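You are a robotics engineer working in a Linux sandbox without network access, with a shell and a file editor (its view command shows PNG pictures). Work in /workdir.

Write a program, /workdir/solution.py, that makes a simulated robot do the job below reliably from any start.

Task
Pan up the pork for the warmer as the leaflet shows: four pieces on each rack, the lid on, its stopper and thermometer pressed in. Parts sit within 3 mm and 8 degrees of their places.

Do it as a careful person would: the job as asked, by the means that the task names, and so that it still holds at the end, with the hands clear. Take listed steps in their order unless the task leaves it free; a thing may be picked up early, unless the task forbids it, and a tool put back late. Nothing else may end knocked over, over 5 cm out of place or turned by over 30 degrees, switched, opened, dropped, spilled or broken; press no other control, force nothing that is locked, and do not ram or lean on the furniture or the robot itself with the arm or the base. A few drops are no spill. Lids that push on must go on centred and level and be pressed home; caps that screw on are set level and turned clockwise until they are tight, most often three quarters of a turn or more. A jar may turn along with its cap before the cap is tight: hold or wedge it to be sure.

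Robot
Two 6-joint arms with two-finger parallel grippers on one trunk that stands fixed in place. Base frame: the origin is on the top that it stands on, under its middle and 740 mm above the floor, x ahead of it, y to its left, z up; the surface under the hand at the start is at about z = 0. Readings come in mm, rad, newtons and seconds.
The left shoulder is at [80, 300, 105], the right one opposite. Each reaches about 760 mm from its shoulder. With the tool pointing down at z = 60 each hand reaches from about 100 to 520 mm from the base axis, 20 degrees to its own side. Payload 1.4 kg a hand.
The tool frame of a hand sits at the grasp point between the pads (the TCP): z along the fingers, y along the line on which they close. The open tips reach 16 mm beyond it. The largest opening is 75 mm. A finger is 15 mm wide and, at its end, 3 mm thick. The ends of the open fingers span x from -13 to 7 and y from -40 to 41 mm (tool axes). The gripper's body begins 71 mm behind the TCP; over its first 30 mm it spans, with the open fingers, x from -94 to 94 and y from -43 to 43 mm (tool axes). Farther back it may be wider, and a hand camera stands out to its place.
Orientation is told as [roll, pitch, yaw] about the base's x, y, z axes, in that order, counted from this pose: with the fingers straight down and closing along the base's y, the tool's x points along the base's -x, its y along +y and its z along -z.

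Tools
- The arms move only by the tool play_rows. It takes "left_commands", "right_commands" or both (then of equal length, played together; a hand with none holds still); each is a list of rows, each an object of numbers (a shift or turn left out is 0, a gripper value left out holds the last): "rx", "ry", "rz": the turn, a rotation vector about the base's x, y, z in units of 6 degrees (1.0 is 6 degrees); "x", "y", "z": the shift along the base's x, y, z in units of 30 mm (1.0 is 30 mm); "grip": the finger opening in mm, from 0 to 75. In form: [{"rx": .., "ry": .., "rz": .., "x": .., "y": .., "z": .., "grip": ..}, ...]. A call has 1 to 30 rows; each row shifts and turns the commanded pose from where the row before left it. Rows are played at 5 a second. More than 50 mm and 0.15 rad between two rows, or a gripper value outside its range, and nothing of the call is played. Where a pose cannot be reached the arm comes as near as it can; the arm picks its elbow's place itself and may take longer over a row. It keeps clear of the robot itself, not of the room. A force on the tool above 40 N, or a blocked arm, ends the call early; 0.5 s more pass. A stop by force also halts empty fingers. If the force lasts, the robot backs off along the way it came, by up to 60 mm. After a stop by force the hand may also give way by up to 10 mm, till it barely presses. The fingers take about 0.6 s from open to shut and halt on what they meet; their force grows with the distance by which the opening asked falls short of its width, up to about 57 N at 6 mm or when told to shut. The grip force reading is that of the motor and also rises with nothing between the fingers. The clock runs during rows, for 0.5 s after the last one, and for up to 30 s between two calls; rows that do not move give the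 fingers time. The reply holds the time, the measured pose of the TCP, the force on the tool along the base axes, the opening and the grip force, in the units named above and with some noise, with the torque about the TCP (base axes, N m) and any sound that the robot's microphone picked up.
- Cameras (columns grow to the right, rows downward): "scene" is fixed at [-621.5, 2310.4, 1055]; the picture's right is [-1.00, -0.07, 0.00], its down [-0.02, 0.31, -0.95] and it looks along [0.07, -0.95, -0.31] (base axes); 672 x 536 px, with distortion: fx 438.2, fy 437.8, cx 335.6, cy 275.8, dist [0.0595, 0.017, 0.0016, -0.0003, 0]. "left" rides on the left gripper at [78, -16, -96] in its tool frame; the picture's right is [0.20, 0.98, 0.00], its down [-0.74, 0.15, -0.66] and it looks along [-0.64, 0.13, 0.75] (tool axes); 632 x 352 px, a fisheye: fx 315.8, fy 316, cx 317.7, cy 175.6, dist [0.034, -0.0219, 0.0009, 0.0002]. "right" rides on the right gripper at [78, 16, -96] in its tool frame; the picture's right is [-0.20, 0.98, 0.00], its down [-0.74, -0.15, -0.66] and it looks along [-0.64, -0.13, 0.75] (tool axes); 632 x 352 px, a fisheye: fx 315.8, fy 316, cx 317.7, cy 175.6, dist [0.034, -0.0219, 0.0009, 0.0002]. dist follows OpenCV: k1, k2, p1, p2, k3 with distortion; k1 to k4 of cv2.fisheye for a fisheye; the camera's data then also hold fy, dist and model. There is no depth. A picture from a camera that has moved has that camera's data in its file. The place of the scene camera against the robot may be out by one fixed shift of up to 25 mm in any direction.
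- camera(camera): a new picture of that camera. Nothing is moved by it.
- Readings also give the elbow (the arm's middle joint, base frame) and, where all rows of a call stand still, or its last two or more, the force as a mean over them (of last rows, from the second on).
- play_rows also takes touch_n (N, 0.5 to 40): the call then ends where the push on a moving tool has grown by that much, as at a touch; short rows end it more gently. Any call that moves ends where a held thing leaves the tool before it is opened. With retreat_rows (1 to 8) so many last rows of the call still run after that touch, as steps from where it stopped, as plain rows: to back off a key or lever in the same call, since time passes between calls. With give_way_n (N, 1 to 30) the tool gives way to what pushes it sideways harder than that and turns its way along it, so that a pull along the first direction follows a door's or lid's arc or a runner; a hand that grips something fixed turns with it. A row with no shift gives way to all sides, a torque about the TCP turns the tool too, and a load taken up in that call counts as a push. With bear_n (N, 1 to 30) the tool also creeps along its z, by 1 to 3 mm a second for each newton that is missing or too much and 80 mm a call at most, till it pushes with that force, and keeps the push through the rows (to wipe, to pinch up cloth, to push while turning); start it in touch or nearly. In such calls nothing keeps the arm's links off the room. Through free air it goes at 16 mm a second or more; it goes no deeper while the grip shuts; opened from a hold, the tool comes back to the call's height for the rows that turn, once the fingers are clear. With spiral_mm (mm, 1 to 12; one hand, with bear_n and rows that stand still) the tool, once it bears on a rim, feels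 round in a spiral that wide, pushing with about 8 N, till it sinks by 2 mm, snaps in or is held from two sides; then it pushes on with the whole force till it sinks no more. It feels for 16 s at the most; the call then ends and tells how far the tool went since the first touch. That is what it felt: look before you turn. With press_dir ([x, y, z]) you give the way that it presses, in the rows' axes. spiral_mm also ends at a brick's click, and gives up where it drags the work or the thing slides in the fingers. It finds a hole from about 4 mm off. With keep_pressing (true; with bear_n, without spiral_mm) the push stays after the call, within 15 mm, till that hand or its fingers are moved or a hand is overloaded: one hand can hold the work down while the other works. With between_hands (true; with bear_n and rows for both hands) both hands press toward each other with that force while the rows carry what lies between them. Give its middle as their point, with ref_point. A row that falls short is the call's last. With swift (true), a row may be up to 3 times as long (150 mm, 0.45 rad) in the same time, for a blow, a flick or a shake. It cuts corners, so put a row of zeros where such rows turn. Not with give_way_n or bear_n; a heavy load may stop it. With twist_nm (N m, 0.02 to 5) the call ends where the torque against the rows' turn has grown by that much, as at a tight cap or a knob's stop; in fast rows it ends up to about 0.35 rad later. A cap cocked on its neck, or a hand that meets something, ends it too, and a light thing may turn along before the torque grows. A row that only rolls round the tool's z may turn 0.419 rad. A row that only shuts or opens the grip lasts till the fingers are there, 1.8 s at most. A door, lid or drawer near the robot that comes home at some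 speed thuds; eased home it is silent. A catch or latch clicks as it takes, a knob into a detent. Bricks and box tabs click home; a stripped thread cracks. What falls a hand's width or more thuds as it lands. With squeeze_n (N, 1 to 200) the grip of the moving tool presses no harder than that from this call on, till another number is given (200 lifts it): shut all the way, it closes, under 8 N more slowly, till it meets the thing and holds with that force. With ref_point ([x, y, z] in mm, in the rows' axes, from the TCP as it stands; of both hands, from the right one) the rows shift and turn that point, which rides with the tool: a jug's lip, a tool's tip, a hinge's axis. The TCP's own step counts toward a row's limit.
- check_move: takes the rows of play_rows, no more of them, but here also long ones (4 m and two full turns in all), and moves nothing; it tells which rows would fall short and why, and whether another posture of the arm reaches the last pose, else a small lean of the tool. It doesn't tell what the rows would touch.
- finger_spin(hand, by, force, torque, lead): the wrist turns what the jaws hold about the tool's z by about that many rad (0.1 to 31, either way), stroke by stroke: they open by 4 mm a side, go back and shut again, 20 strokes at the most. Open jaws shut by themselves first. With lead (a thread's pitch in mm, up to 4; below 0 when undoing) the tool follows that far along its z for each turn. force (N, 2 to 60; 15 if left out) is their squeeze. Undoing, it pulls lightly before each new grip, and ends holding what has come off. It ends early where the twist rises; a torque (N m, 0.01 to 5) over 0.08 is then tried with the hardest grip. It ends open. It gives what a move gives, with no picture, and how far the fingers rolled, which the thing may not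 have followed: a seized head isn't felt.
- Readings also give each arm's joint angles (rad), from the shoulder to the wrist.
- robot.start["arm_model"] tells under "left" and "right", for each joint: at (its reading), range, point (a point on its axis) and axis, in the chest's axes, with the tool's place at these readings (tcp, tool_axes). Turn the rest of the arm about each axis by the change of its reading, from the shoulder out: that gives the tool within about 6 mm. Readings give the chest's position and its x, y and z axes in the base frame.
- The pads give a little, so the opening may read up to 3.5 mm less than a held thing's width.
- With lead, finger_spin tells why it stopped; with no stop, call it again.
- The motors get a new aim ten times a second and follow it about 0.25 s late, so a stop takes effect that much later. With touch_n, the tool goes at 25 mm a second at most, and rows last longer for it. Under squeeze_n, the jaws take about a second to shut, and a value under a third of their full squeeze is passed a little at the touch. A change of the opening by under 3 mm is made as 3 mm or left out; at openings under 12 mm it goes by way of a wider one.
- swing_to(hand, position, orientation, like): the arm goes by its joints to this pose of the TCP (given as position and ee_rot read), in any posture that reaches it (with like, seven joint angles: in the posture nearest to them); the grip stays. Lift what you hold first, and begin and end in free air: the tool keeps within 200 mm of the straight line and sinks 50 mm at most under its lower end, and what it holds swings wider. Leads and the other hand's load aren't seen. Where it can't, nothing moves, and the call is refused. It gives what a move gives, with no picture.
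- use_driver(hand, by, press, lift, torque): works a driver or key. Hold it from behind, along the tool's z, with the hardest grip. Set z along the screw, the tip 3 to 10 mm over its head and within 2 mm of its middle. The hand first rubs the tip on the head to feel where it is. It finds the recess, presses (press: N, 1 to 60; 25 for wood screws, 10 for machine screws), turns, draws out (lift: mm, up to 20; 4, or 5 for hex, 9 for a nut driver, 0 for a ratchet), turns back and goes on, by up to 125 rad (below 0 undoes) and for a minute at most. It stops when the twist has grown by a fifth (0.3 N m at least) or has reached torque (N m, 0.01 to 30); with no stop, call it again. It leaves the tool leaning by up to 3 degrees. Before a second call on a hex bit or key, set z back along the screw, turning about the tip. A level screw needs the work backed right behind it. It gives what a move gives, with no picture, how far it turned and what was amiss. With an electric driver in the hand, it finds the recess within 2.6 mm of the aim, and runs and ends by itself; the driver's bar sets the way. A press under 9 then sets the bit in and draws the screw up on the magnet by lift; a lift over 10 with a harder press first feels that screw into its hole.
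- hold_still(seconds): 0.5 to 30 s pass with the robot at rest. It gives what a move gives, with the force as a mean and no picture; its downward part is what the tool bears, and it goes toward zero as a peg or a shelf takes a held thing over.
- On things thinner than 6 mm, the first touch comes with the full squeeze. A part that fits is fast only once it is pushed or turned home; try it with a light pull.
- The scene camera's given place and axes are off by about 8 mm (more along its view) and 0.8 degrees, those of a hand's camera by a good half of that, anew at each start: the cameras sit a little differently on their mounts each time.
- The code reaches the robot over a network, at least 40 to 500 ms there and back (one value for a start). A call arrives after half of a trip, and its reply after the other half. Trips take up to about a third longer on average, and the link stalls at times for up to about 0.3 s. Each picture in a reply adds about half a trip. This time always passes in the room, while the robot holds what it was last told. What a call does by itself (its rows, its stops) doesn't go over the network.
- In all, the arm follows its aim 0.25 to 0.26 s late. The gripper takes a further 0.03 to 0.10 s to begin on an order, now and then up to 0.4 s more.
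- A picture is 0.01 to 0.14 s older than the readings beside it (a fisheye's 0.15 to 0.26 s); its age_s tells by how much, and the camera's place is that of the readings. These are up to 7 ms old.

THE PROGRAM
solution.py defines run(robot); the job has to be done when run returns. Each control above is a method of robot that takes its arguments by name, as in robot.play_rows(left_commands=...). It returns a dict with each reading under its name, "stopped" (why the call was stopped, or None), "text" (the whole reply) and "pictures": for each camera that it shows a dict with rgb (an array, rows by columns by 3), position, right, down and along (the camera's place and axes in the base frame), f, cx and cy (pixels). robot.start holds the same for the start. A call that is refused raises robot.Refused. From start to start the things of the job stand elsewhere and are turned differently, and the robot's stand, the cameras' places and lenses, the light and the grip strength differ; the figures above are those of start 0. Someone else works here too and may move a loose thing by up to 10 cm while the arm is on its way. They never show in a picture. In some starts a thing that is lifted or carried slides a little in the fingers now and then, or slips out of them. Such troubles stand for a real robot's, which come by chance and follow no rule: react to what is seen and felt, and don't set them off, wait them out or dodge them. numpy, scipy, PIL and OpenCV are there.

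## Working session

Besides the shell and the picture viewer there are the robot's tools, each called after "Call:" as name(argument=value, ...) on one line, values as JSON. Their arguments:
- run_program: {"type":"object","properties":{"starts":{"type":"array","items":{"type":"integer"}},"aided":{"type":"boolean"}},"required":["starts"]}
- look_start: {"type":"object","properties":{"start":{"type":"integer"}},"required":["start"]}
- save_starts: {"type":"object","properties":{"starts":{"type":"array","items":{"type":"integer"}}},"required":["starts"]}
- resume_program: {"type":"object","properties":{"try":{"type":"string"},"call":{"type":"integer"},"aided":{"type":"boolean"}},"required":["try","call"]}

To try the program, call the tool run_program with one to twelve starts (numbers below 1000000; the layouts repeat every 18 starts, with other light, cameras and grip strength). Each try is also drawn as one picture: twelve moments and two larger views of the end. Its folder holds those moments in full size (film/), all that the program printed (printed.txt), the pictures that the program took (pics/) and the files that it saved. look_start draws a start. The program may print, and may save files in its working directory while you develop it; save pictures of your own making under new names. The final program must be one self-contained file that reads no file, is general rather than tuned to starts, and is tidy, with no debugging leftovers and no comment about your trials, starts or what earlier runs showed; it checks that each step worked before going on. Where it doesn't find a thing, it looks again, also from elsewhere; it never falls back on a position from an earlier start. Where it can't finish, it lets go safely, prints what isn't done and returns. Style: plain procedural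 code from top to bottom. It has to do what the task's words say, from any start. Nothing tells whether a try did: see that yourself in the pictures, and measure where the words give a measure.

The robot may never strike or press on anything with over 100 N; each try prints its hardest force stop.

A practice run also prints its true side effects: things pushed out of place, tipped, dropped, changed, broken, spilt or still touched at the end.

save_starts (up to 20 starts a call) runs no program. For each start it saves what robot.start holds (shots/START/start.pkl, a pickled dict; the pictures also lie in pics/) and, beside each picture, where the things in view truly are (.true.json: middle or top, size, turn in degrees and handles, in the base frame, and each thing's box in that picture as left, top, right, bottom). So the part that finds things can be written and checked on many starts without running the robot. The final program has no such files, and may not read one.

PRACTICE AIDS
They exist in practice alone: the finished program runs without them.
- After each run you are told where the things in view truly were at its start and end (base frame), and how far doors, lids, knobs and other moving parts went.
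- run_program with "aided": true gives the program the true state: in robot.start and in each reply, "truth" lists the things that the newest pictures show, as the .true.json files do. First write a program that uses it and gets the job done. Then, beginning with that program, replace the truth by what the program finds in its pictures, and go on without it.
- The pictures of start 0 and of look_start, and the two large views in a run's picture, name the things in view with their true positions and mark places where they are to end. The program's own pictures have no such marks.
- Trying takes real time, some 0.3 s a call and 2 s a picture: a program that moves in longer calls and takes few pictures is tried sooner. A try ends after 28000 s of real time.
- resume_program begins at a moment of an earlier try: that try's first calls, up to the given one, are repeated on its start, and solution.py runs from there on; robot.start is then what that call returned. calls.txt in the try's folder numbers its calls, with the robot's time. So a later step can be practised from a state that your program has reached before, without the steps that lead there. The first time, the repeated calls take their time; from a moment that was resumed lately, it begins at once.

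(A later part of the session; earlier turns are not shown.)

```bash
cd /workdir; cat src/g_space.py src/h_move.py src/i_look.py
```

```text
# ------------------------------------------------------------------ free space

WALL_X = 768.0
FIXTURES = [(shift(), np.array([slab(55, 55, 55, 0, 110), slab(32, 32, 32, 0, 900)]))]
FIXTURES += [(mount(hand), np.array([slab(100, 36, 0, -105, -98), slab(40, 40, 40, -105, 35), slab(85, 85, 85, -30, 45)])) for hand in SIDE]
UPPER_ARM_BALLS = [(1, 0, 0, z, 36) for z in (60, 110, 160, 210)]
ARM_BALLS = ([(2, 0, 0, 0, 42)] + [(2, -60, 0, z, 34) for z in (45, 95, 145, 195, 245)]
             + [(3, 0, 0, 37, 36), (4, 0, 0, 0, 36), (5, 0, 0, 42, 32)])
LEVERS = np.array([400, 400, 350, 230, 190, 130])
MARGIN_ON_THE_WAY = 18.0


def hand_balls(arm, opening):
    """Balls that fill the gripper and its camera, as rows of link, x, y, z and radius."""
    balls = [(x, y, -86, 16) for x in (-9, -32, -55, -78) for y in (-27, 0, 27)] + [(25, 0, -105, 18), (55, 0, -112, 18)]
    balls += [(*carry(arm.camera, np.array([[x, y, -12]]))[0], 13) for x in (-9, 9) for y in (-9, 9)]
    for z in (14.5, 10, 5, 0, -6, -13, -21, -30, -40, -51, -63):
        back, radius = (np.interp(-z, (-16, 10.4, 53.3), values) for values in ((-5.5, -27, -64), (1.3, 3.8, 12.7)))
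        count = round((6.7 - back) / max(2 * radius, 5) + 0.5)
        balls += [(x, side * (opening / 2 + radius), z, radius) for side in (1, -1)
                  for x in np.linspace(back + radius, 6.7 - radius, count)]
    return np.insert(balls, 0, 6, axis=1)


def hull(kind):
    """Points on the edges of a thing's slabs."""
    spacing = np.clip(kind.slabs[:, 3:5].max() / 6, 8, 18)
    return np.vstack([strip(loop(half_x + corner, half_y + corner, corner, z + side * half_z, x, y), spacing)[:, :3]
                      for x, y, z, half_x, half_y, half_z, corner, _ in kind.slabs for side in (-1, 1)])


def placed_balls(frames, balls):
    balls = np.array(balls, float)
    frames = frames[..., balls[:, 0].astype(int), :3, :]
    return np.einsum("...ij,...j->...i", frames[..., :3], balls[:, 1:4]) + frames[..., 3], balls[:, 4]


def obstacles(world, skip=None):
    return FIXTURES + solids(thing for thing in world.things if thing is not skip) + world.unexplored


def other_arm(world, arm):
    return world.arms["left" if arm.hand == "right" else "right"]


def as_solid(arm):
    balls = UPPER_ARM_BALLS + ARM_BALLS + [(6, x, 0, z, 48) for x, z in ((-55, -75), (0, -75), (65, -100), (-10, -20))]
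    centres, radii = placed_balls(true_links(arm, arm.joints), balls)
    return shift(), np.array([slab(r, r, r, z - r, z + r, x, y) for (x, y, z), r in zip(centres, radii)])


def clearance(arm, joints, around, opening, load=None):
    """The gap that the arm, and the points of a load in its tool frame, leave at each of these postures."""
    balls = [ARM_BALLS, hand_balls(arm, opening)]
    if load is not None:
        balls.append(np.c_[np.full(len(load), 6), load, np.zeros(len(load))])
    gaps = []
    for batch in np.array_split(joints, len(joints) // 100 + 1):
        frames = true_links(arm, batch)
        centres, radii = placed_balls(frames, np.vstack(balls))
        gap = np.minimum(distance_to(around, centres, 62), np.minimum(centres[..., 2], WALL_X - centres[..., 0]))
        own, own_radii = placed_balls(frames, UPPER_ARM_BALLS)
        hand = slice(len(ARM_BALLS), None)
        gap[:, hand] = np.minimum(gap[:, hand], (length(centres[:, hand, None] - own[:, None]) - own_radii).min(-1))
        gaps.append((gap - radii).min(-1))
    return np.concatenate(gaps)


def like_failures(arm, tools):
    """How much these poses of the tool resemble those in which something went wrong."""
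    return sum(np.exp(-np.sum(((tools - failed)[..., :3, :] / [0.4, 0.4, 0.4, 100]) ** 2, (-2, -1))) for failed in arm.failures)


def load_of(arm):
    return carry(arm.held.grip, hull(arm.held.kind)) if arm.held else None


def route(world, arm, goal, opening):
    """Postures from the present one to goal whose straight connections are free and keep a load level."""
    around = obstacles(world, arm.held) + [as_solid(other_arm(world, arm))]
    ends, load, opening = np.array([arm.joints, goal]), load_of(arm), max(opening, arm.opening)
    end_gaps = clearance(arm, ends, around, opening, load) - 1.5

    def tilts(joints):
        return np.arccos(np.clip((links(arm.hand, joints)[:, 6] @ arm.held.grip)[:, 2, 2], -1, 1))

    def free(joints):
        needed = np.minimum((end_gaps + 0.08 * length((joints[:, None] - ends) * LEVERS)).min(1), MARGIN_ON_THE_WAY)
        level = tilts(joints) < tilts(ends).max() + leeway * arm.held.kind.sway if arm.held else True
        return level & (clearance(arm, joints, around, opening, load) > needed)

    def connected(first, second):
        return free(np.linspace(first, second, int(length((second - first) * LEVERS) / 12) + 2)).all()

    for leeway in (1, 1, 2, 3):
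        if connected(*ends):
            return ends
        shares = np.clip(world.random.uniform(-0.3, 1.3, (400, 1)), 0, 1)
        strays = world.random.normal((0, -0.2, -0.1, 0, 0, 0), 0.35, (400, 6)) * world.random.uniform(0.2, 1.3, (400, 1))
        vias = ends[0] + shares * (ends[1] - ends[0]) + strays
        vias = vias[joint_room(vias) > 0.08]
        nodes = np.vstack([ends, vias[free(vias)][:90]])
        costs, checked = length((nodes[:, None] - nodes) * LEVERS) + 80, set()
        while len(checked) < 300:
            totals, previous = dijkstra(costs, indices=1, return_predecessors=True)
            if np.isinf(totals[0]):
                break
            path = [0]
            while path[-1] != 1:
                path.append(previous[path[-1]])
            for edge in set(zip(path, path[1:])) - checked:
                checked.add(edge)
                if not connected(*nodes[list(edge)]):
                    costs[edge] = costs[edge[::-1]] = np.inf
                    break
            else:
                return nodes[path]
    raise Setback("no free way for the " + arm.hand + " arm")


# ------------------------------------------------------------------ moves

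ROW_KEYS, ROW_UNIT = ("x", "y", "z", "rx", "ry", "rz"), np.array([30, 30, 30, 6 * DEG, 6 * DEG, 6 * DEG])
PARKED = np.array([-1.3, -0.3, 1.5, 1.4, 1.57, 0.0])


def play(world, arm, steps, opening=None, **options):
    """Play shifts and turns of the tool; any stop is a setback."""
    grip = {} if opening is None else {"grip": float(opening)}
    rows = [dict(zip(ROW_KEYS, (step / ROW_UNIT).tolist()), **grip) for step in steps]
    for first in range(0, len(rows), 30):
        reply = note(world, world.robot.play_rows(**{arm.hand + "_commands": rows[first:first + 30]}, **options))
        if reply["stopped"]:
            raise Setback(f"the {arm.hand} arm was stopped: {reply['stopped']}")
        if "out of reach" in reply["text"]:
            raise Setback(f"the {arm.hand} arm fell short of its goal")


def eased(rows):
    """Shares of a way at the ends of at least this many rows, of which the first and the last are short."""
    sizes = np.r_[0, 0.5, np.ones(max(int(np.ceil(rows)) - 1, 0)), 0.5]
    return np.cumsum(sizes) / sizes.sum()


def travel(world, arm, goal, opening=None):
    """Go to a posture by a free way."""
    if joint_room(goal) < 0:
        raise Setback(f"out of the {arm.hand} arm's reach")
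    postures = route(world, arm, goal, opening or 0)
    pace, steps = (32, 0.1) if arm.held else (46, 0.14), []
    for start, end in zip(postures, postures[1:]):
        shares = np.linspace(0, 1, 40)[:, None]
        tools = links(arm.hand, start + shares * (end - start))[:, 6]
        bits = np.array([difference(after, before) for before, after in zip(tools, tools[1:])])
        rows = np.r_[0, np.cumsum((length(bits.reshape(-1, 2, 3)) / pace).max(1))]
        tools = links(arm.hand, start + np.interp(eased(rows[-1]) * rows[-1], rows, shares[:, 0])[:, None] * (end - start))[:, 6]
        steps += [difference(after, before) for before, after in zip(tools, tools[1:])]
    play(world, arm, steps + [np.zeros(6)], opening)


def step_to(arm, tool):
    """The shift and turn to command so that the tool truly gets to this pose."""
    joints = joints_for(arm, tool) - arm.slack
    if joint_room(joints) < 0:
        raise Setback(f"out of the {arm.hand} arm's reach")
    return difference(links(arm.hand, joints)[6], links(arm.hand, arm.joints)[6])


def slide(world, arm, tool, pace=15.0, **options):
    """Move the tool straight to a pose, by pace mm a row."""
    step = step_to(arm, tool)
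    shares = np.diff(eased(max(length(step[:3]) / pace, length(step[3:]) / 0.06)))
    play(world, arm, np.r_[shares, 0][:, None] * step, **options)


def settle(world, arm, tool, within=0.7):
    """Take out what friction and sag have left of a move."""
    for _ in range(4):
        step = step_to(arm, tool)
        if length(step[:3]) < within and length(step[3:]) < within / 80:
            break
        slide(world, arm, tool)


def grip(world, arm, opening, squeeze=200):
    play(world, arm, [np.zeros(6)], opening, squeeze_n=squeeze)


def press(world, arm, force, **options):
    """Push straight down; true if something snapped home."""
    rows = {arm.hand + "_commands": [{"z": 0.0}] * 20}
    return "snap" in note(world, world.robot.play_rows(**rows, bear_n=force, press_dir=[0, 0, -1], **options))["text"]


def make_room(world, arm):
    """Get the other arm out of this one's way."""
    other = other_arm(world, arm)
    if length((other.joints - PARKED) * LEVERS) > 40:
        travel(world, other, PARKED)


# ------------------------------------------------------------------ looking

SURVEY = [((-1.4, -0.2, 1.4, 1.4, 1.2, 1.9), 75), ((-1.3, 0.5, 0.7, 1.4, 0.8, 1.9), 75),
          ((-0.5, -0.4, 1.8, 1.4, 0.7, 1.9), 75), ((-0.7, 0.0, 1.4, 1.3, 0.6, 1.9), 0),
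          ((0.3, 0.4, 0.8, 1.4, 1.1, 1.9), 0), ((0.3, 0.1, 1.3, 1.2, 0.7, 1.9), 0),
          ((0.3, -0.3, 1.75, 1.4, 1.57, 0.0), 75), ((1.2, -0.6, 2.0, 1.4, 2.6, -1.9), 0),
          ((0.2, -0.2, 1.7, 1.4, 2.5, -1.9), 0), ((-0.6, -0.1, 1.5, 1.4, 2.2, -1.5), 75)]
WANDER = np.array([0.25, 0.25, 0.05, 0.02 * DEG, 0.02 * DEG, 0.1 * DEG])
PLAY_IN_THE_FINGERS = np.array([1.2, 0.4, 1.2, 1 * DEG, 2.5 * DEG, 1.5 * DEG])


def missing(world):
    return [thing for thing in world.things if thing.pose is None]


def note_table(world):
    """The table reaches at least as far to the sides as the things on it."""
    sides = np.concatenate([carry(thing.pose, hull(thing.kind))[:, 1] for thing in world.things if thing.pose is not None])
    world.table = np.array([(0, sides.min()), (WALL_X - 20, sides.max())])


def tour(world, stray=0.0):
    """Pictures of the whole table from both hands."""
    views = []
    for arm in (world.arms["right"], world.arms["left"]):
        make_room(world, arm)
        for posture, opening in SURVEY:
            travel(world, arm, posture + stray * world.random.uniform(-1, 1, 6), opening)
            views.append(take_view(world, arm))
            if opening:
                find_camera_mount(arm, views[-1])
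    return views


def find_missing(world, views):
    """Search pictures for the things that have no pose; the large ones first, for the others may stand on them."""
    for small in (False, True):
        things = [thing for thing in missing(world) if (thing.kind.name in SMALL) == small]
        if things:
            identify(world, views, things, sight_table(world, views, things))


def survey(world):
    """Find all things and the errors of the arms."""
    for kind in WANTED:
        add_thing(world, kind)
    world.unexplored = [(shift(), np.array([slab(350, 900, 0, 0, 100, 480)]))]
    views = tour(world)
    landmarks = [thing for thing in world.things if thing.kind in (PAN, GRATE, LOW_RACK, TALL_RACK)]
    candidates = sight_table(world, views, landmarks)
    calibrate(world, landmarks, candidates)
    identify(world, views, landmarks, candidates)
    find_missing(world, views)
    if missing(world):
        find_missing(world, tour(world, 0.1))
    world.unexplored = []
    note_table(world)


def riders(world, thing):
    """The things that have been put on or into this one."""
    direct = [other for other in world.things if other.place and other.place.parent is thing]
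    return direct + [rider for other in direct for rider in riders(world, other)]


def follow(world, view, thing):
    """Search a picture for a thing that is no longer where it was; what it carries goes along."""
    memory, before = remember(world), thing.pose
    floor = before[2, 3] if thing.place else 0.0
    for sighting in sightings(world, view, [thing], before[:3, 3], 140, floor):
        if adopt(world, thing, sighting):
            if thing.kind.period == np.pi and thing.pose[:3, 0] @ before[:3, 0] < 0:
                thing.pose = thing.pose @ turn(2, np.pi)
            for rider in riders(world, thing):
                forget(world, rider, thing.pose @ inverse(before) @ rider.pose, NEAR / 2)
            return True
        recall(world, memory)
    return False


def refit_grip(world, view, thing):
    """See how the held thing sits in the fingers; if it is not as it was taken, it has slid."""
    tool = view.camera @ inverse(view.arm.camera)
    expected = tool @ thing.first_grip
    lever = np.kron(np.eye(2), tool[:3, :3])
    lever[:3, 3:] = np.cross(tool[:3, :3].T, expected[:3, 3] - carry(tool, 8 * UP[None])).T
    noise = fit_noise(thing.kind, expected[:3, 3] - view.camera[:3, 3])
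    for slid, looseness in enumerate((1, np.array([6, 1, 6, 2, 4, 2]))):
        spread = lever @ np.diag((looseness * PLAY_IN_THE_FINGERS) ** 2) @ lever.T
        found = fit(view, thing.kind, expected, spread + noise, blinds(world, thing))
        if found.score > thing.kind.needed and found.surprise < 16:
            if slid or is_exact(thing.kind):
                thing.pose = nudge(expected, spread @ np.linalg.solve(spread + noise, found.step))
                thing.grip = inverse(tool) @ thing.pose
            if slid:
                thing.first_grip = thing.grip
            return True
    return False


def look(world, arm, wanted=None):
    """Take a picture and bring all that it shows up to date; what has clearly gone, or is wanted, is searched for."""
    view, fits = take_view(world, arm), {}
    for thing in sorted(world.things, key=lambda thing: (thing.kind.roughness, thing.kind is PAN)):
        thing.seen = False
        if thing is arm.held:
            thing.seen = refit_grip(world, view, thing)
        elif thing.pose is not None and not thing.covered and length(thing.pose[:3, 3] - view.camera[:3, 3]) < 480:
            loosen(world, thing, WANDER)
            fits[thing] = found = (observe if is_exact(thing.kind) else examine)(world, view, thing)
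            thing.seen = found.good and (is_exact(thing.kind) or found.surprise < 10)
    for thing, found in fits.items():
        gone = found.share > 0.6 and found.score < 0.4 * thing.kind.needed and not thing.place
        if not thing.seen and (thing is wanted or gone):
            thing.seen = follow(world, view, thing) or (found.score > 0.7 * thing.kind.needed and found.surprise < 16)
    return view


def viewpoint(world, points, distance, directions, stray, used):
    """An empty hand and a posture from which it sees some points, from near one of the directions but a new one."""
    centre, offers = points.mean(0), []
    screens = solids(thing for thing in world.things if thing.kind.opaque)
    for arm in [arm for arm in world.arms.values() if not arm.held]:
        wished = unit(world.random.choice(directions, 8000))
        away = unit(world.random.normal(wished, (stray, stray, 0)))
        cameras = np.tile(np.eye(4), (len(away), 1, 1))
        cameras[:, :3, :3] = Rotation.random(len(away), world.random).as_matrix()
        cameras[:, :3, 3] = centre + away * distance * world.random.uniform(0.9, 1.25, (len(away), 1))
        joints = joints_for(arm, cameras @ inverse(arm.camera))
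        good = np.flatnonzero((joint_room(joints) > 0.08) & (np.sum(cameras[:, :3, 2] * away, 1) < -0.6))
        hidden = 1 - in_picture(Record(camera=cameras[good], free=free_pixels(arm)), points).mean(1)
        sight_lines = centre + away[good, None] * np.linspace(60, distance, 12)[:, None]
        costs = 5000 * hidden + length((joints[good] - arm.joints) * LEVERS) + 500 * length(away - wished)[good] ** 2
        costs += sum(800 * np.exp(-(length(away[good] - side) / 0.4) ** 2) for side in used)
        costs += 2000 * (distance_to(screens, sight_lines, 5).min(1) < 5)
        costs += 500 * like_failures(arm, cameras[good] @ inverse(arm.camera))
        free = clearance(arm, joints[good], obstacles(world), arm.opening) > MARGIN_ON_THE_WAY
        offers += [(cost, arm, joints[index], away[index]) for cost, index in zip(costs[free], good[free])]
    if not offers and stray < 0.5:
        return viewpoint(world, points, distance, directions, stray + 0.2, used)
    if not offers:
        raise Setback("no place to look from")
    _, arm, posture, side = min(offers, key=lambda offer: offer[0])
    used.append(side)
    return arm, posture


def surroundings(thing, margin):
    """A grid of points at half a thing's height that reaches beyond it by a margin."""
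    half = (np.abs(thing.kind.slabs[:, :2]) + thing.kind.slabs[:, 3:5] + thing.kind.slabs[:, 6:7]).max(0) + margin
    grid = np.array(list(product(np.linspace(-1, 1, 9) * half[0], np.linspace(-1, 1, 5) * half[1], [0])))
    return carry(thing.pose, grid + middle(thing.kind, shift()))


def look_at(world, thing, points, distance, directions=(UP,), stray=0.02, used=None):
    """Go and look at a thing from where these points are in view."""
    arm, posture = viewpoint(world, points, distance, directions, stray, [] if used is None else used)
    make_room(world, arm)
    travel(world, arm, posture)
    return look(world, arm, thing)


def seek(world, thing):
    """Look for a thing from several sides of where it was, and at last on the whole table."""
    used = []
    for margin, distance in ((30, 240), (80, 320), (80, 320), (80, 320)):
        look_at(world, thing, surroundings(thing, margin), distance, stray=0.4, used=used)
        if thing.seen:
            return
    thing.pose = thing.place = None
    find_missing(world, tour(world, 0.1))


def face_lid(world, view, lid):
    """Turn the lid's frame so that its large grommet is where the picture shows it."""
    poses, scores = lid.pose @ turn(2, [0, np.pi]), []
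    for lid.pose in poses:
        scores.append(examine(world, view, lid).score)
    lid.pose = poses[np.argmax(scores)]


def inspect(world, thing):
    """Measure a thing from straight above; a lid on the pan hides it and takes a look from the side as well."""
    view = look_at(world, thing, surroundings(thing, 10), 190 if thing.kind.name in SMALL else 280)
    if not thing.seen:
        return seek(world, thing)
    if thing.kind is PORK:
        measure_pork(world, view, thing)
    if thing.kind is LID and not riders(world, thing):
        face_lid(world, view, thing)
    if thing.kind is LID and thing.place:
        points = np.vstack([surroundings(thing, 10), surroundings(thing.place.parent, 20)])
        corners = np.array(list(product((-0.5, 0.5), (-0.5, 0.5), [0.75]))) @ thing.pose[:3, :3].T
        look_at(world, thing, points, 360, corners, 0.1)
    thing.checked = True
```

```bash
cd /workdir; cat src/j_plan.py src/k_handle.py src/l_job.py
```

```text
# ------------------------------------------------------------------ grasps and plans

BACKED_OFF = shift(15, 0, -65)
FIRST_LIFT = 45.0


def grasp_family(points, tip_depth, opening, pitches, tilts=(0, 1, 1), yaw=0.0):
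    """Grasps round each (x, z, cost) point of a thing, which the finger tips pass by tip_depth.

    The hand pitches about the line on which it closes and tilts across it; both are given in
    degrees as the largest angle, the step, and the angle that counts as one unit of cost.
    """
    poses, costs = [], []
    for (x, z, cost), pitch, tilt in product(points, *(np.arange(-most, most + 1, step) for most, step, _ in (pitches, tilts))):
        beyond = np.clip((tip_depth - 6 * abs(np.sin(pitch * DEG))) / np.cos(pitch * DEG), 3.5, 14)
        poses.append(shift(x, 0, z) @ turn(2, yaw) @ turn(0, tilt * DEG) @ turn(1, pitch * DEG) @ FINGERS_DOWN @ shift(z=beyond - 16))
        costs.append(cost + (pitch / pitches[2]) ** 2 + abs(tilt) / tilts[2])
    return Record(poses=np.array(poses), costs=np.array(costs), opening=opening)


def set_handling(kind, *families, width, squeeze=200, sway=12 * DEG, engages=8, press=0):
    """How a kind is held, the usual grasps first; sway is the tilt that it bears on the way."""
    vars(kind).update(families=families, width=width, squeeze=squeeze, sway=sway, engages=engages, press=press)


set_handling(PORK, grasp_family([(0, 20, 0)], 10.5, 56, (50, 10, 40), (10, 10, 8)),
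             grasp_family([(0, 20, 4), (0, 26, 4.5), (0, 30, 6), (-15, 26, 6), (15, 26, 6)], 10.5, 50, (45, 15, 40), (30, 10, 12)),
             width=42, squeeze=60, sway=np.pi)
set_handling(LOW_RACK, grasp_family([(0, LOW_DECK + 22, 0)], 12, 36, (48, 8, 40), yaw=np.pi / 2), width=4)
set_handling(TALL_RACK, grasp_family([(0, TALL_DECK + 22, 0)], 12, 36, (48, 8, 40), yaw=np.pi / 2), width=4)
set_handling(LID, grasp_family([(0, HANDLE_Z, 0)], 14, 44, (49, 7, 50), (49, 7, 60)), width=12, engages=14)
set_handling(STOPPER, grasp_family([(0, 21, 0)], 7, 31, (56, 4, 30)), width=16, sway=np.pi, engages=12, press=25)
set_handling(THERMOMETER, grasp_family([(0, 32, 0)], 5, 58, (56, 4, 40)), width=42, sway=np.pi, engages=25, press=20)


def pose_of(place):
    return place.parent.pose @ place.offset if place.parent else place.offset


def symmetries(kind):
    return turn(2, np.arange(0, 2 * np.pi, kind.period or np.pi / 18))


def stroke_costs(arm, tools, strokes, around, opening, wanted):
    """What tight joints and tight gaps make straight strokes of the tool cost; infinite where they can't be made."""
    costs = np.full(wanted.shape, np.inf)
    samples = np.repeat(tools[wanted][:, None], 4, axis=1)
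    samples[..., :3, 3] += np.linspace(0, 1, 4)[:, None] * np.broadcast_to(strokes, wanted.shape + (3,))[wanted][:, None]
    joints = joints_for(arm, samples)
    room, gap = joint_room(joints).min(1), np.zeros(len(joints))
    gap[room > 0.05] = clearance(arm, joints[room > 0.05].reshape(-1, 6), around, opening).reshape(-1, 4).min(1)
    costs[wanted] = np.where(gap > 0.5, 4 * np.maximum(0.25 - room, 0) + 0.15 * np.maximum(7 - gap, 0), np.inf)
    return costs


def access(world, arm, thing, pose, family, rise=None):
    """Per grasp, the best way to have a hand at a thing with this pose and to get both away from there.

    With a rise the thing must go straight up by so much; without, it may also come toward the arm.
    """
    kind, around = thing.kind, obstacles(world, thing)
    turns, grasps = symmetries(kind), family.poses
    tools = pose @ turns[:, None] @ grasps
    balls = hand_balls(arm, family.opening)
    fits = (distance_to([(shift(), kind.slabs)], carry(grasps, balls[:, 1:4]), 20) > balls[:, 4]).all(1)
    costs = stroke_costs(arm, tools, tools[..., :3, :3] @ BACKED_OFF[:3, 3], around, family.opening, np.tile(fits, (len(turns), 1)))
    costs += 2 * like_failures(arm, tools)
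    lifts, lift_costs = np.zeros(costs.shape + (3,)), np.full(costs.shape, np.inf)
    inward, points = unit((mount(arm.hand) - pose)[:3, 3] * [1, 1, 0]), carry(pose, hull(kind))
    for slant in (0,) if rise else (0, 0.4, 0.9):
        lift = (rise or FIRST_LIFT) * (UP + slant * inward)
        if slant == 0 or distance_to(around, points + np.linspace(0.3, 1, 4)[:, None, None] * lift, 4).min() > 3:
            wanted = np.isfinite(costs) & np.isinf(lift_costs)
            lifts[wanted] = lift
            lift_costs[wanted] = stroke_costs(arm, tools, lift, around, kind.width, wanted)[wanted] + slant
    best = (costs + lift_costs).argmin(0), np.arange(len(grasps))
    return Record(family=family, costs=(costs + lift_costs)[best], turns=turns[best[0]], lifts=lifts[best],
                  joints=np.nan_to_num(solve_joints(arm.hand, tools[best])))


def transfer(arm, thing, place, taking, giving):
    family = taking.family
    costs = family.costs + taking.costs + giving.costs + np.sum((giving.joints - taking.joints)[:, 3:] ** 2, 1) / 12
    best = costs.argmin()
    return Record(arm=arm, thing=thing, place=place, cost=costs[best], lift=taking.lifts[best], opening=family.opening,
                  grasp=taking.turns[best] @ family.poses[best])


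def cheapest(plans):
    return min(plans, key=lambda plan: plan.cost)


def free_spots(world, thing):
    """Places on the grate or the table where a thing would lie free, those between the arms first."""
    grate = next(other for other in world.things if other.kind is GRATE)
    around, points = obstacles(world, thing), hull(thing.kind)
    draws = world.random.uniform((90, -300, 0), (560, 620, np.pi), (3000, 3))
    for x, y, yaw in draws[np.argsort(np.hypot(draws[:, 0] - 280, draws[:, 1]) * world.random.uniform(1, 3, len(draws)))]:
        pose = shift(x, y) @ turn(2, yaw)
        footprint = carry(pose, points)
        on_grate = thing.kind is PORK and np.all(np.abs(carry(inverse(grate.pose), footprint)[:, :2]) < (146, 128))
        on_table = np.all((footprint[:, :2] > world.table[0]) & (footprint[:, :2] < world.table[1]))
        others = [solid for solid in around if not (on_grate and solid[1] is GRATE.slabs)]
        pose[2, 3] = GRATE_TOP if on_grate else 0
        if on_table and distance_to(others, carry(pose, points), 16).min() > 15:
            yield Record(kind=thing.kind, parent=None, offset=pose, rise=None)


def relays(world, thing, places, family):
    """Plans that bring a thing to a free spot from which an arm can take it on to one of the places."""
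    arms, usual, plans = list(world.arms.values()), thing.kind.families[0], []
    taking = {arm: access(world, arm, thing, thing.pose, family) for arm in arms}
    takers = [arm for arm in arms if np.isfinite(taking[arm].costs).any()]
    giving = {(arm, place): access(world, arm, thing, pose_of(place), usual, place.rise) for arm in arms for place in places}
    for spot in islice(free_spots(world, thing), 100 if takers else 0):
        there = {arm: access(world, arm, thing, spot.offset, usual) for arm in arms}
        onward = cheapest(transfer(arm, thing, place, there[arm], giving[arm, place]) for arm in arms for place in places)
        if np.isfinite(onward.cost):
            plan = cheapest(transfer(arm, thing, spot, taking[arm], there[arm] if family is usual
                                     else access(world, arm, thing, spot.offset, family)) for arm in takers)
            plan.cost = 2.5 + plan.cost / 3 + onward.cost + (0.5 if spot.offset[2, 3] == 0 else 0)
            plans += [plan] * int(np.isfinite(plan.cost))
        if len(plans) == 10:
            break
    return plans


def choose_transfer(world, things, places):
    """The best way to get one of these things to one of these places, or to a spot on the way there."""
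    kind, arms = things[0].kind, list(world.arms.values())
    for family in kind.families:
        taking = {(arm, thing): access(world, arm, thing, thing.pose, family) for arm in arms for thing in things}
        giving = {(arm, place): access(world, arm, things[0], pose_of(place), family, place.rise) for arm in arms for place in places}
        best = cheapest(transfer(arm, thing, place, taking[arm, thing], giving[arm, place])
                        for arm in arms for thing in things for place in places)
        if best.cost > 3.5:
            easiest = min(things, key=lambda thing: min((family.costs + taking[arm, thing].costs).min() for arm in arms))
            best = cheapest([best] + relays(world, easiest, places, family))
        if np.isfinite(best.cost):
            return best
    raise Setback(f"no arm can bring the {kind.name} to its place")


# ------------------------------------------------------------------ taking and setting down

SET_DOWN = np.array([2.5, 2.5, 2.0, 1.5 * DEG, 1.5 * DEG, 3 * DEG])


def goal_of(thing, place):
    """Of the poses that are right at a place, the one that heads most nearly as the thing does."""
    goals = pose_of(place) @ symmetries(thing.kind)
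    return goals[np.argmax(goals[:, :3, 0] @ thing.pose[:3, 0])]


def misfit(thing):
    """How far a thing is from its place: sideways, in height and in angle."""
    step = difference(thing.pose, goal_of(thing, thing.place))
    return np.array([length(step[:2]), abs(step[2]), length(step[3:5] if thing.kind.period == 0 else step[3:])])


def grasp(world, plan):
    """Close the fingers on a thing; false if it was not where the plan had it."""
    arm, thing, planned = plan.arm, plan.thing, plan.thing.pose
    make_room(world, arm)
    travel(world, arm, joints_for(arm, planned @ plan.grasp @ BACKED_OFF), plan.opening)
    loosen(world, thing, WANDER * 2)
    look(world, arm, thing)
    if not thing.seen:
        raise Setback(f"the {thing.kind.name} is not seen before the hand")
    change = difference(thing.pose @ plan.grasp, planned @ plan.grasp)
    if length(change[:3]) > 9 or length(change[3:]) > 10 * DEG:
        return False
    planned = thing.pose
    slide(world, arm, planned @ plan.grasp @ shift(0, 0, -30))
    slide(world, arm, planned @ plan.grasp, 8, touch_n=20)
    look(world, arm, thing)
    if not thing.seen or length(thing.pose[:3, 3] - planned[:3, 3]) > 6:
        raise Setback(f"the {thing.kind.name} is not seen between the fingers")
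    settle(world, arm, thing.pose @ plan.grasp, 1.0)
    grip(world, arm, 0, thing.kind.squeeze)
    if not -5 < arm.opening - thing.kind.width < 6:
        raise Setback(f"the fingers closed to {arm.opening:.0f} mm on the {thing.kind.name}")
    miss = difference(inverse(tool_pose(arm)) @ thing.pose @ plan.grasp, np.eye(4))
    thing.grip = thing.first_grip = nudge(np.eye(4), miss * [1, 0, 1, 0, 1, 0]) @ inverse(plan.grasp)
    arm.held, thing.place = thing, None
    return True


def bring(world, arm, place, opening):
    """Carry the held thing to above a place, and on if the place is seen to have moved."""
    thing = arm.held
    for _ in range(3):
        expected = pose_of(place)
        way = access(world, arm, thing, expected, Record(poses=inverse(thing.grip)[None], opening=opening), place.rise)
        if np.isinf(way.costs[0]):
            raise Setback(f"the {thing.kind.name} can't be set down as it is held")
        travel(world, arm, joints_for(arm, shift(*way.lifts[0]) @ expected @ way.turns[0] @ inverse(thing.grip)))
        look(world, arm, place.parent)
        if length(pose_of(place)[:3, 3] - expected[:3, 3]) < 10:
            return settle(world, arm, shift(*way.lifts[0]) @ goal_of(thing, place) @ inverse(thing.grip), 2.5)
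    raise Setback(f"the place of the {thing.kind.name} keeps moving")


def lower(world, arm, place):
    """Lower the held thing onto a place, or press it in."""
    thing, kind = arm.held, arm.held.kind

    def tool_at(height):
        return shift(z=height) @ goal_of(thing, place) @ inverse(thing.grip)

    slide(world, arm, tool_at(kind.engages), 10, touch_n=20)
    look(world, arm)
    settle(world, arm, tool_at(kind.engages))
    if kind.press and place.parent:
        if not (press(world, arm, kind.press) or press(world, arm, 30, spiral_mm=3) or press(world, arm, 30)):
            raise Setback(f"the {kind.name} did not snap in")
    else:
        slide(world, arm, tool_at(1), 5)
        settle(world, arm, tool_at(1))


def release(world, arm, place, opening):
    """Let go of the held thing at a place, draw back and look at it."""
    thing, arm.held = arm.held, None
    forget(world, thing, shift(*thing.pose[:2, 3], pose_of(place)[2, 3]) @ turn(2, heading(thing.pose)), SET_DOWN)
    thing.place = place if place.parent else None
    grip(world, arm, opening)
    tool = tool_pose(arm)
    slide(world, arm, tool @ shift(0, 0, -25), 10)
    slide(world, arm, tool @ BACKED_OFF)
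    look(world, arm, thing)


def still_holds(world, arm):
    note(world, world.robot.hold_still(seconds=0.5))
    return arm.held and -5 < arm.opening - arm.held.kind.width < 6


def set_down(world, plan, close_by):
    """Put the held thing at its place or, if that fails, at some free spot."""
    arm, thing = plan.arm, plan.thing
    for place in chain([plan.place] * 3, islice(free_spots(world, thing), 30)):
        before = tool_pose(arm)
        try:
            if not close_by:
                bring(world, arm, place, plan.opening)
            lower(world, arm, place)
        except Setback as setback:
            print("setback:", setback)
            close_by = False
            if not still_holds(world, arm):
                raise
            if length((tool_pose(arm) - before)[:3, 3]) > 3:
                arm.failures.append(tool_pose(arm))
                slide(world, arm, shift(z=30) @ tool_pose(arm))
        else:
            return release(world, arm, place, plan.opening)
    raise Setback(f"no spot for the {thing.kind.name}")


def carry_out(world, plan):
    """Take a thing to a place; one that is nearly there is only lifted a little."""
    arm, thing = plan.arm, plan.thing
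    close_by = thing.place is plan.place and np.all(misfit(thing) < (10, 8, 12 * DEG))
    if grasp(world, plan):
        thing.corrections += close_by
        if not close_by:
            slide(world, arm, shift(*plan.lift) @ tool_pose(arm), 12)
        set_down(world, plan, close_by)
        if not thing.seen:
            inspect(world, thing)


def recover(world, plan):
    """Let go after a setback, draw the hand back and find the thing again."""
    arm, thing = plan.arm, plan.thing
    arm.failures.append(tool_pose(arm))
    if arm.held:
        if still_holds(world, arm):
            with suppress(Setback):
                slide(world, arm, shift(z=-thing.pose[2, 3]) @ tool_pose(arm), 5, touch_n=6)
        arm.held = None
        forget(world, thing, shift(*thing.pose[:2, 3]) @ turn(2, heading(thing.pose)), NEAR)
    if thing.pose is not None:
        with suppress(Setback):
            grip(world, arm, plan.opening)
        if distance_to(obstacles(world), tool_pose(arm)[None, :3, 3], 30)[0] < 30:
            with suppress(Setback):
                slide(world, arm, tool_pose(arm) @ shift(0, 0, -45), 10)
        loosen(world, thing, SET_DOWN)
        inspect(world, thing)


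# ------------------------------------------------------------------ the job

LID_SEAT = 55.0
SLOTS = (-104.7, -40.0, 40.0, 104.7)
GOOD_ENOUGH = np.array([2.0, 3.0, 5 * DEG])


def steps_of_the_leaflet(world):
    """The places to fill, step by step."""
    pan, low_rack, tall_rack, lid = (next(thing for thing in world.things if thing.kind is kind)
                                     for kind in (PAN, LOW_RACK, TALL_RACK, LID))

    def place(kind, parent, offset, rise):
        return Record(kind=kind, parent=parent, offset=offset, rise=rise)

    def slots(rack, deck, rise):
        return [place(PORK, rack, shift(x, 0, deck + 1.2) @ turn(2, np.pi / 2), rise) for x in SLOTS]

    return [[place(LOW_RACK, pan, shift(z=PAN_FLOOR), 78)], slots(low_rack, LOW_DECK, 65),
            [place(TALL_RACK, pan, shift(z=PAN_FLOOR), 78)], slots(tall_rack, TALL_DECK, 52),
            [place(LID, pan, shift(z=LID_SEAT), 50)],
            [place(STOPPER, lid, shift(-GROMMET_X, 0, GROMMET_Z - 7.9), 30)],
            [place(THERMOMETER, lid, shift(GROMMET_X, 0, GROMMET_Z - 21.5), 40)]]


def is_off(thing):
    """Whether a placed thing should be moved again; what has snapped in is not pulled out."""
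    limits = GOOD_ENOUGH * (3 if thing.kind.press or thing.corrections > 2 else 1)
    return thing.checked and np.any(misfit(thing) > limits)


def fill(world, places):
    """Put a thing at each place, inspect them all and correct those that are off."""
    kind, parent = places[0].kind, places[0].parent
    for _ in range(12 + 8 * len(places)):
        placed = [thing for thing in world.things if thing.place in places]
        loose = [thing for thing in world.things if thing.kind is kind and not thing.place and thing.pose is not None]
        empty = [place for place in places if place not in [thing.place for thing in placed]]
        off, unchecked = [thing for thing in placed if is_off(thing)], [thing for thing in placed if not thing.checked]
        plan = None
        try:
            if parent.pose is None or (empty and not loose):
                find_missing(world, tour(world, 0.1))
            elif off or empty:
                things, targets = (off[:1], [off[0].place]) if off else (loose, empty)
                plan = choose_transfer(world, [thing for thing in things if thing.checked] or things, targets)
                if plan.thing.checked:
                    carry_out(world, plan)
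                else:
                    inspect(world, plan.thing)
            elif unchecked:
                inspect(world, unchecked[0])
            else:
                return True
        except Setback as setback:
            print("setback:", setback)
            if plan:
                with suppress(Setback):
                    recover(world, plan)
    return False


def assemble(world):
    """Follow the leaflet; gives the steps that are not done."""
    steps = steps_of_the_leaflet(world)
    for number, places in enumerate(steps):
        if not fill(world, places):
            return steps[number:]
        if places[0].kind in (TALL_RACK, LID):
            for thing in world.things:
                thing.covered = thing.place is not None and thing.place not in places
    lid_place = steps[-1][0].parent.place
    steps[-1][0].parent.checked = False
    return [] if fill(world, [lid_place]) else [[lid_place]]


def run(robot):
    world = new_world(robot)
    survey(world)
    for places in assemble(world):
        print(f"not done: {places[0].kind.name} on the {places[0].parent.kind.name}")
    for arm in world.arms.values():
        with suppress(Setback):
            make_room(world, arm)
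```

```bash
cd /workdir; cat dev/shim.py dev/mk.sh dev/t1.py dev/ed.py; ls runs
```

```text
# ---- development shim
import pickle as _pk, time as _tm, io as _io, os as _os, traceback as _tb
_RESUME = None
_MODE = None
_KINDS = {k.name: k for k in WANTED}
_NAME = {'pan': 'small roaster pan', 'low rack': 'low pan rack', 'tall rack': 'tall pan rack', 'lid': 'domed pan lid', 'grate': 'cooling grate', 'pork': 'pork piece', 'stopper': 'vent stopper', 'thermometer': 'pan thermometer', 'leaflet': 'leaflet'}
class _P(_pk.Pickler):
    def persistent_id(s, o):
        if o is Record: return 'Record'
        if isinstance(o, _Proxy): return 'robot'
        if isinstance(o, Record) and hasattr(o, 'slabs'): return o.name
def _dumps(w):
    b = _io.BytesIO(); _P(b).dump(w); return b.getvalue()
def _loads(b, robot=None):
    u = _pk.Unpickler(_io.BytesIO(b)); u.persistent_load = lambda k: Record if k == 'Record' else robot if k == 'robot' else _KINDS[k]; return u.load()
_D = Record(world=None, robot=None, out=None, clock=0)
def _say(*a):
    if _D.out: print(f'[{_D.robot.n} {_D.clock:.0f}s]', *a, file=_D.out, flush=True)
class _Proxy:
    def __init__(s, robot):
        s._r = robot; s.start = robot.start; s.Refused = robot.Refused; s.n = 0; s.truth = []; s.all = []
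        s.f = open('log.pkl', 'wb'); s._put('start', {}, robot.start)
    def _put(s, name, args, r):
        d = {k: v for k, v in r.items() if k != 'pictures'}
        d['pictures'] = {h: {k: v for k, v in p.items() if k != 'rgb'} for h, p in r.get('pictures', {}).items()}
        if name == 'camera' and _D.world is not None and hasattr(_D.world, 'table'): d['world'] = _dumps(_D.world)
        if name == 'camera': s.truth = r.get('truth', []); s.all = s.truth + s.all
        _D.clock = r.get('clock', _D.clock); s.last = d
        _pk.dump((s.n, name, args, d), s.f); s.f.flush()
    def __getattr__(s, name):
        def call(**k):
            s.n += 1
            try: r = getattr(s._r, name)(**k)
            except s.Refused as e:
                _say('REFUSED', name, e); raise
            s._put(name, k, r)
            if r.get('stopped') or 'out of reach' in r.get('text', '') or 'bear_n' in k or 'heard' in r.get('text', ''): _say('  TEXT', r.get('stopped'), '|', [l for l in r['text'].split('\n') if not l.startswith(('left_', 'right_', 'chest', 'clock', 'left joints', 'right joints', 'stopped'))], [r[h + '_wrist_force'] for h in SIDE if h + '_commands' in k])
            return r
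        return call
def _true(w, t, pool=None):
    c = middle(t.kind, w.gauge @ t.pose)
    us = [u for u in (pool or _D.robot.truth) if u['name'] == _NAME.get(t.kind.name)]
    return min(us, key=lambda u: length(c - u['centre'])) if us else None
def _err(w, t, pool=None):
    u = _true(w, t, pool)
    if u is None: return 'no truth'
    p = w.gauge @ t.pose; e = middle(t.kind, p) - u['centre']; dy = ((heading(p) / DEG - u['yaw'] + 90) % 180 - 90) * (t.kind.period > 0)
    return f"err {(turn(2, -heading(p))[:3, :3] @ e).round(1)} yaw {dy:.1f} tilt {np.arccos(min(p[2, 2], 1)) / DEG:.0f}/{u['tilt']}"
def _true_misfit(w, t):
    u, v = _true(w, t), _true(w, t.place.parent, _D.robot.all)
    if u is None or v is None: return ''
    y = heading(w.gauge @ t.place.parent.pose); y += ((v['yaw'] * DEG - y + np.pi / 2) % np.pi - np.pi / 2) * (abs((v['yaw'] * DEG - y + np.pi / 2) % np.pi - np.pi / 2) > .7 * DEG)
    rel = turn(2, -y)[:3, :3] @ (np.array(u['centre']) - v['centre'])
    return f"TRUE off {(rel[:2] - t.place.offset[:2, 3]).round(1)} z {u['foot_top_z']} yaw {(u['yaw'] - (y + heading(t.place.offset)) / DEG + 90) % 180 - 90:.0f} tilt {u['tilt']}"
def _wrap(name):
    def deco(f):
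        g = globals()[name]; globals()[name] = lambda *a, **k: f(g, *a, **k)
    return deco
@_wrap('new_world')
def _(g, robot):
    _D.world = g(robot); _D.world.gauge = np.eye(4)
    if _RESUME:
        f = open(_RESUME[0] + '/log.pkl', 'rb')
        while True:
            n, name, a, d = _pk.load(f)
            if n > _RESUME[1]: break
            if 'world' in d: b = d['world']
            if n == _RESUME[1]: break
        _D.world = _loads(b, robot)
        if 'left_position' in robot.start: note(_D.world, robot.start)
    return _D.world
@_wrap('steps_of_the_leaflet')
def _(g, w):
    new = g(w)
    if hasattr(w, 'steps'):
        for a, b in zip(sum(w.steps, []), sum(new, [])): vars(a).update(vars(b))
    else: w.steps = new
    return w.steps
@_wrap('survey')
def _(g, w):
    if _RESUME: return
    g(w); A, B = [], []
    for t in w.things:
        if t.pose is not None and t.kind in (PAN, GRATE, LOW_RACK, TALL_RACK, LID) and _true(w, t, _D.robot.all): A.append(t.pose[:2, 3]); B.append(_true(w, t, _D.robot.all)['centre'][:2])
    if len(A) > 2:
        A = np.array(A); B = np.array(B); a = A - A.mean(0); b = B - B.mean(0)
        w.gauge = shift(*B.mean(0)) @ turn(2, np.arctan2((a[:, 0] * b[:, 1] - a[:, 1] * b[:, 0]).sum(), (a * b).sum())) @ shift(*-A.mean(0))
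    _say('SURVEY cpu %.0f' % _tm.process_time(), [t.kind.name for t in missing(w)])
    for t in w.things:
        if t.pose is not None: _say('   ', t.kind.name, t.pose[:3, 3].round(), round(heading(t.pose) / DEG), _err(w, t, _D.robot.all))
@_wrap('choose_transfer')
def _(g, w, things, places):
    p = g(w, things, places); T = p.thing.pose @ p.grasp
    _say('PLAN', p.arm.hand, p.thing.kind.name, w.things.index(p.thing), p.thing.pose[:3, 3].round(), '->', pose_of(p.place)[:3, 3].round(), '' if p.place.parent else 'RELAY', 'cost %.1f lean %.0f tilt %.0f' % (p.cost, np.arccos(-T[2, 2]) / DEG, np.arcsin(T[2, 1]) / DEG), 'cpu %.0f' % _tm.process_time())
    return p
_fits = []
@_wrap('examine')
def _(g, w, v, t, *a):
    f = g(w, v, t, *a); _fits.append((t, f)); return f
@_wrap('refit_grip')
def _(g, w, v, t):
    before = t.grip; r = g(w, v, t); d = difference(t.grip, before); _say('  held', r, d[:3].round(1), (d[3:] / DEG).round(1), _err(w, t)); return r
@_wrap('follow')
def _(g, w, v, t):
    b = t.pose; r = g(w, v, t); _say('  FOLLOW', t.kind.name, w.things.index(t), r, (t.pose - b)[:3, 3].round(1), _err(w, t)); return r
@_wrap('look')
def _(g, w, arm, wanted=None):
    _fits.clear(); v = g(w, arm, wanted)
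    _say('  look', ' '.join(f"{t.kind.name[:3]}{'' if f.good else '!'}:{f.share:.1f}/{f.score:.2f}/{f.surprise:.0f}" for t, f in _fits if f.share > .15), '|', wanted and f'{wanted.kind.name} {wanted.seen} {_err(w, wanted)}')
    return v
@_wrap('settle')
def _(g, w, arm, tool, *a):
    e0 = difference(tool_pose(arm), tool); n = _D.robot.n; g(w, arm, tool, *a); e = difference(tool_pose(arm), tool)
    _say('  settle', _D.robot.n - n, e0[:3].round(1), e[:3].round(1), '%.1f deg' % (length(e[3:]) / DEG), _D.robot.last.get(arm.hand + '_wrist_force'))
@_wrap('grip')
def _(g, w, arm, *a):
    g(w, arm, *a); _say('  grip', a, arm.opening, _D.robot.last[arm.hand + '_grip_force'])
@_wrap('release')
def _(g, w, arm, *a):
    t = arm.held; g(w, arm, *a)
    if t.place: _say('PLACED', t.kind.name, (misfit(t) / [1, 1, DEG]).round(1), _true_misfit(w, t))
@_wrap('inspect')
def _(g, w, t):
    b = _err(w, t, _D.robot.all[:0]); g(w, t)
    if t.pose is not None: _say('INSPECT', t.kind.name, w.things.index(t), b, '=>', _err(w, t), *(((misfit(t) / [1, 1, DEG]).round(1), _true_misfit(w, t)) if t.place else ()))
@_wrap('measure_pork')
def _(g, w, v, t):
    r = g(w, v, t); _say('  MEASURE', r, (inverse(t.pose) @ v.camera)[:3, 3].round()); return r
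@_wrap('assemble')
def _(g, w):
    if _MODE == 'lid':
        for places in steps_of_the_leaflet(w)[4:]:
            if not fill(w, places): break
        return []
    return g(w)
@_wrap('recover')
def _(g, *a):
    _say('RECOVER', _tb.format_exc().strip().split('\n')[-1]); return g(*a)
@_wrap('seek')
def _(g, w, t):
    _say('SEEK', t.kind.name, _err(w, t)); g(w, t)
@_wrap('face_lid')
def _(g, w, v, t):
    g(w, v, t); u = _true(w, t); _say('  FACE', [round(f.score, 2) for _, f in _fits[-2:]], u and round((heading(t.pose) / DEG - u['yaw'] + 90) % 360 - 90))
_run = run
def run(robot):
    np.set_printoptions(precision=2, suppress=True, linewidth=200)
    t = _tm.time(); _D.robot = _Proxy(robot); _D.out = open('dev.txt', 'w')
    try: _run(_D.robot)
    except SystemExit: pass
    except BaseException: _say(_tb.format_exc()); raise
    _say('END real %.0f s, cpu %.0f s' % (_tm.time() - t, _tm.process_time()))
#!/bin/bash
# [MODE=x] mk.sh [run call] : development build;  mk.sh final : clean build
cd /workdir
cat src/[a-y]_*.py > solution.py
[ "$1" = final ] && exit
cat dev/shim.py >> solution.py
[ -n "$1" ] && sed -i "s|^_RESUME = None|_RESUME = ('/workdir/runs/$1', $2)|" solution.py
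[ -n "$MODE" ] && sed -i "s|^_MODE = None|_MODE = '$MODE'|" solution.py
python3 -c "import solution"
# offline survey test on logged runs
from lib import *
import lib,sys,time
NAME={'pan':'small roaster pan','low rack':'low pan rack','tall rack':'tall pan rack','lid':'domed pan lid','grate':'cooling grate','pork':'pork piece','stopper':'vent stopper','thermometer':'pan thermometer','leaflet':'leaflet'}
def replay(run,upto=42):
    L=entries(run);S={v['n']:v for v in shots(run)}
    rob=Record(start=L[0][3]);w=new_world(rob);V=[]
    for n,name,a,d in L[1:]:
        if len(V)==20: break
        if 'left_position' in d: note(w,d)
        if n in S:
            rob.camera=lambda camera:{'pictures':{camera:{'rgb':S[n]['rgb']}}};arm=w.arms[S[n]['hand']];v=take_view(w,arm);v.n=n;v.rgb=S[n]['rgb'];V.append(v)
            if arm.opening>70: f=find_camera_mount(arm,v);v.mount=(round(f.score,2),round(f.surprise))
    return w,V
def gauge(w,T):
    A=[];B=[]
    for t in w.things:
        if t.pose is not None and t.kind in(PAN,GRATE,LOW_RACK,TALL_RACK,LID): A.append(t.pose[:2,3]);B.append([u for u in T if u['name']==NAME[t.kind.name]][0]['centre'][:2])
    A=np.array(A);B=np.array(B);a=A-A.mean(0);b=B-B.mean(0);th=np.arctan2((a[:,0]*b[:,1]-a[:,1]*b[:,0]).sum(),(a*b).sum());return shift(*B.mean(0))@turn(2,th)@shift(*-A.mean(0))
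ERR=[]
def compare(w,T,verbose=True):
    G=gauge(w,T);out=''
    for t in w.things:
        if t.pose is None: out+=f' MISSING {t.kind.name} |';continue
        if t.kind is HOLDER: continue
        p=G@t.pose;c=middle(t.kind,p);us=[u for u in T if u['name']==NAME[t.kind.name]]
        if not us: out+=f' notruth {t.kind.name} {c} |';continue
        u=min(us,key=lambda u:length(c-u['centre']));e=turn(2,-heading(p))[:3,:3]@(c-u['centre']);dy=((heading(p)/DEG-u['yaw']+90)%180-90)*(t.kind.period>0)
        dt=np.arccos(min(p[2,2],1))/DEG-u['tilt']
        if t.kind is PORK and u['tilt']<3: ERR.append([*e,dy,dt])
        bad=np.abs(e).max()>(3 if t.kind is not LEAFLET else 10) or abs(dy)>4 or 6<abs(dt)<60
        if bad or verbose: out+=f" {t.kind.name[:4]} {e.round(1)} {dy:.1f} t{u['tilt']}/{u['tilt']+dt:.0f} |"
    return out
def surveyed(run):
    w,V=replay(run);tours=[V,[]];lib.tour=lambda w,stray=0:tours.pop(0);survey(w);return w,V,truth(run)
if __name__=='__main__':
  for s in sys.argv[1:]:
    run='runs/'+s if 'start' in s else f'runs/006_start{s}';t0=time.process_time();w,V,T=surveyed(run)
    print(s,round(time.process_time()-t0),compare(w,T,len(sys.argv)==2),flush=True)
    pickle.dump((w.arms,w.things,w.spread),open(f'/tmp/world{s}.pkl','wb'))
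  print('pork rms',np.sqrt(np.mean(np.square(ERR),0)))
def sub(f,*pairs):
    f=f if '/' in f else '/workdir/src/'+f
    s=open(f).read()
    for a,b in pairs:
        assert s.count(a)==1,(f,a,s.count(a))
        s=s.replace(a,b)
    open(f,'w').write(s)
def between(f,a,b,new):
    f=f if '/' in f else '/workdir/src/'+f
    s=open(f).read();i=s.index(a);j=s.index(b,i) if b else len(s)
    open(f,'w').write(s[:i]+new+s[j:])
002_start4
003_start4
004_start11
004_start4
005_start4
006_start0
006_start1
006_start12
006_start14
006_start16
006_start17
006_start2
006_start3
006_start5
006_start6
006_start7
006_start9
007_start15
007_start4
007_start9
008_start13
008_start2
008_start4
008_start9
```

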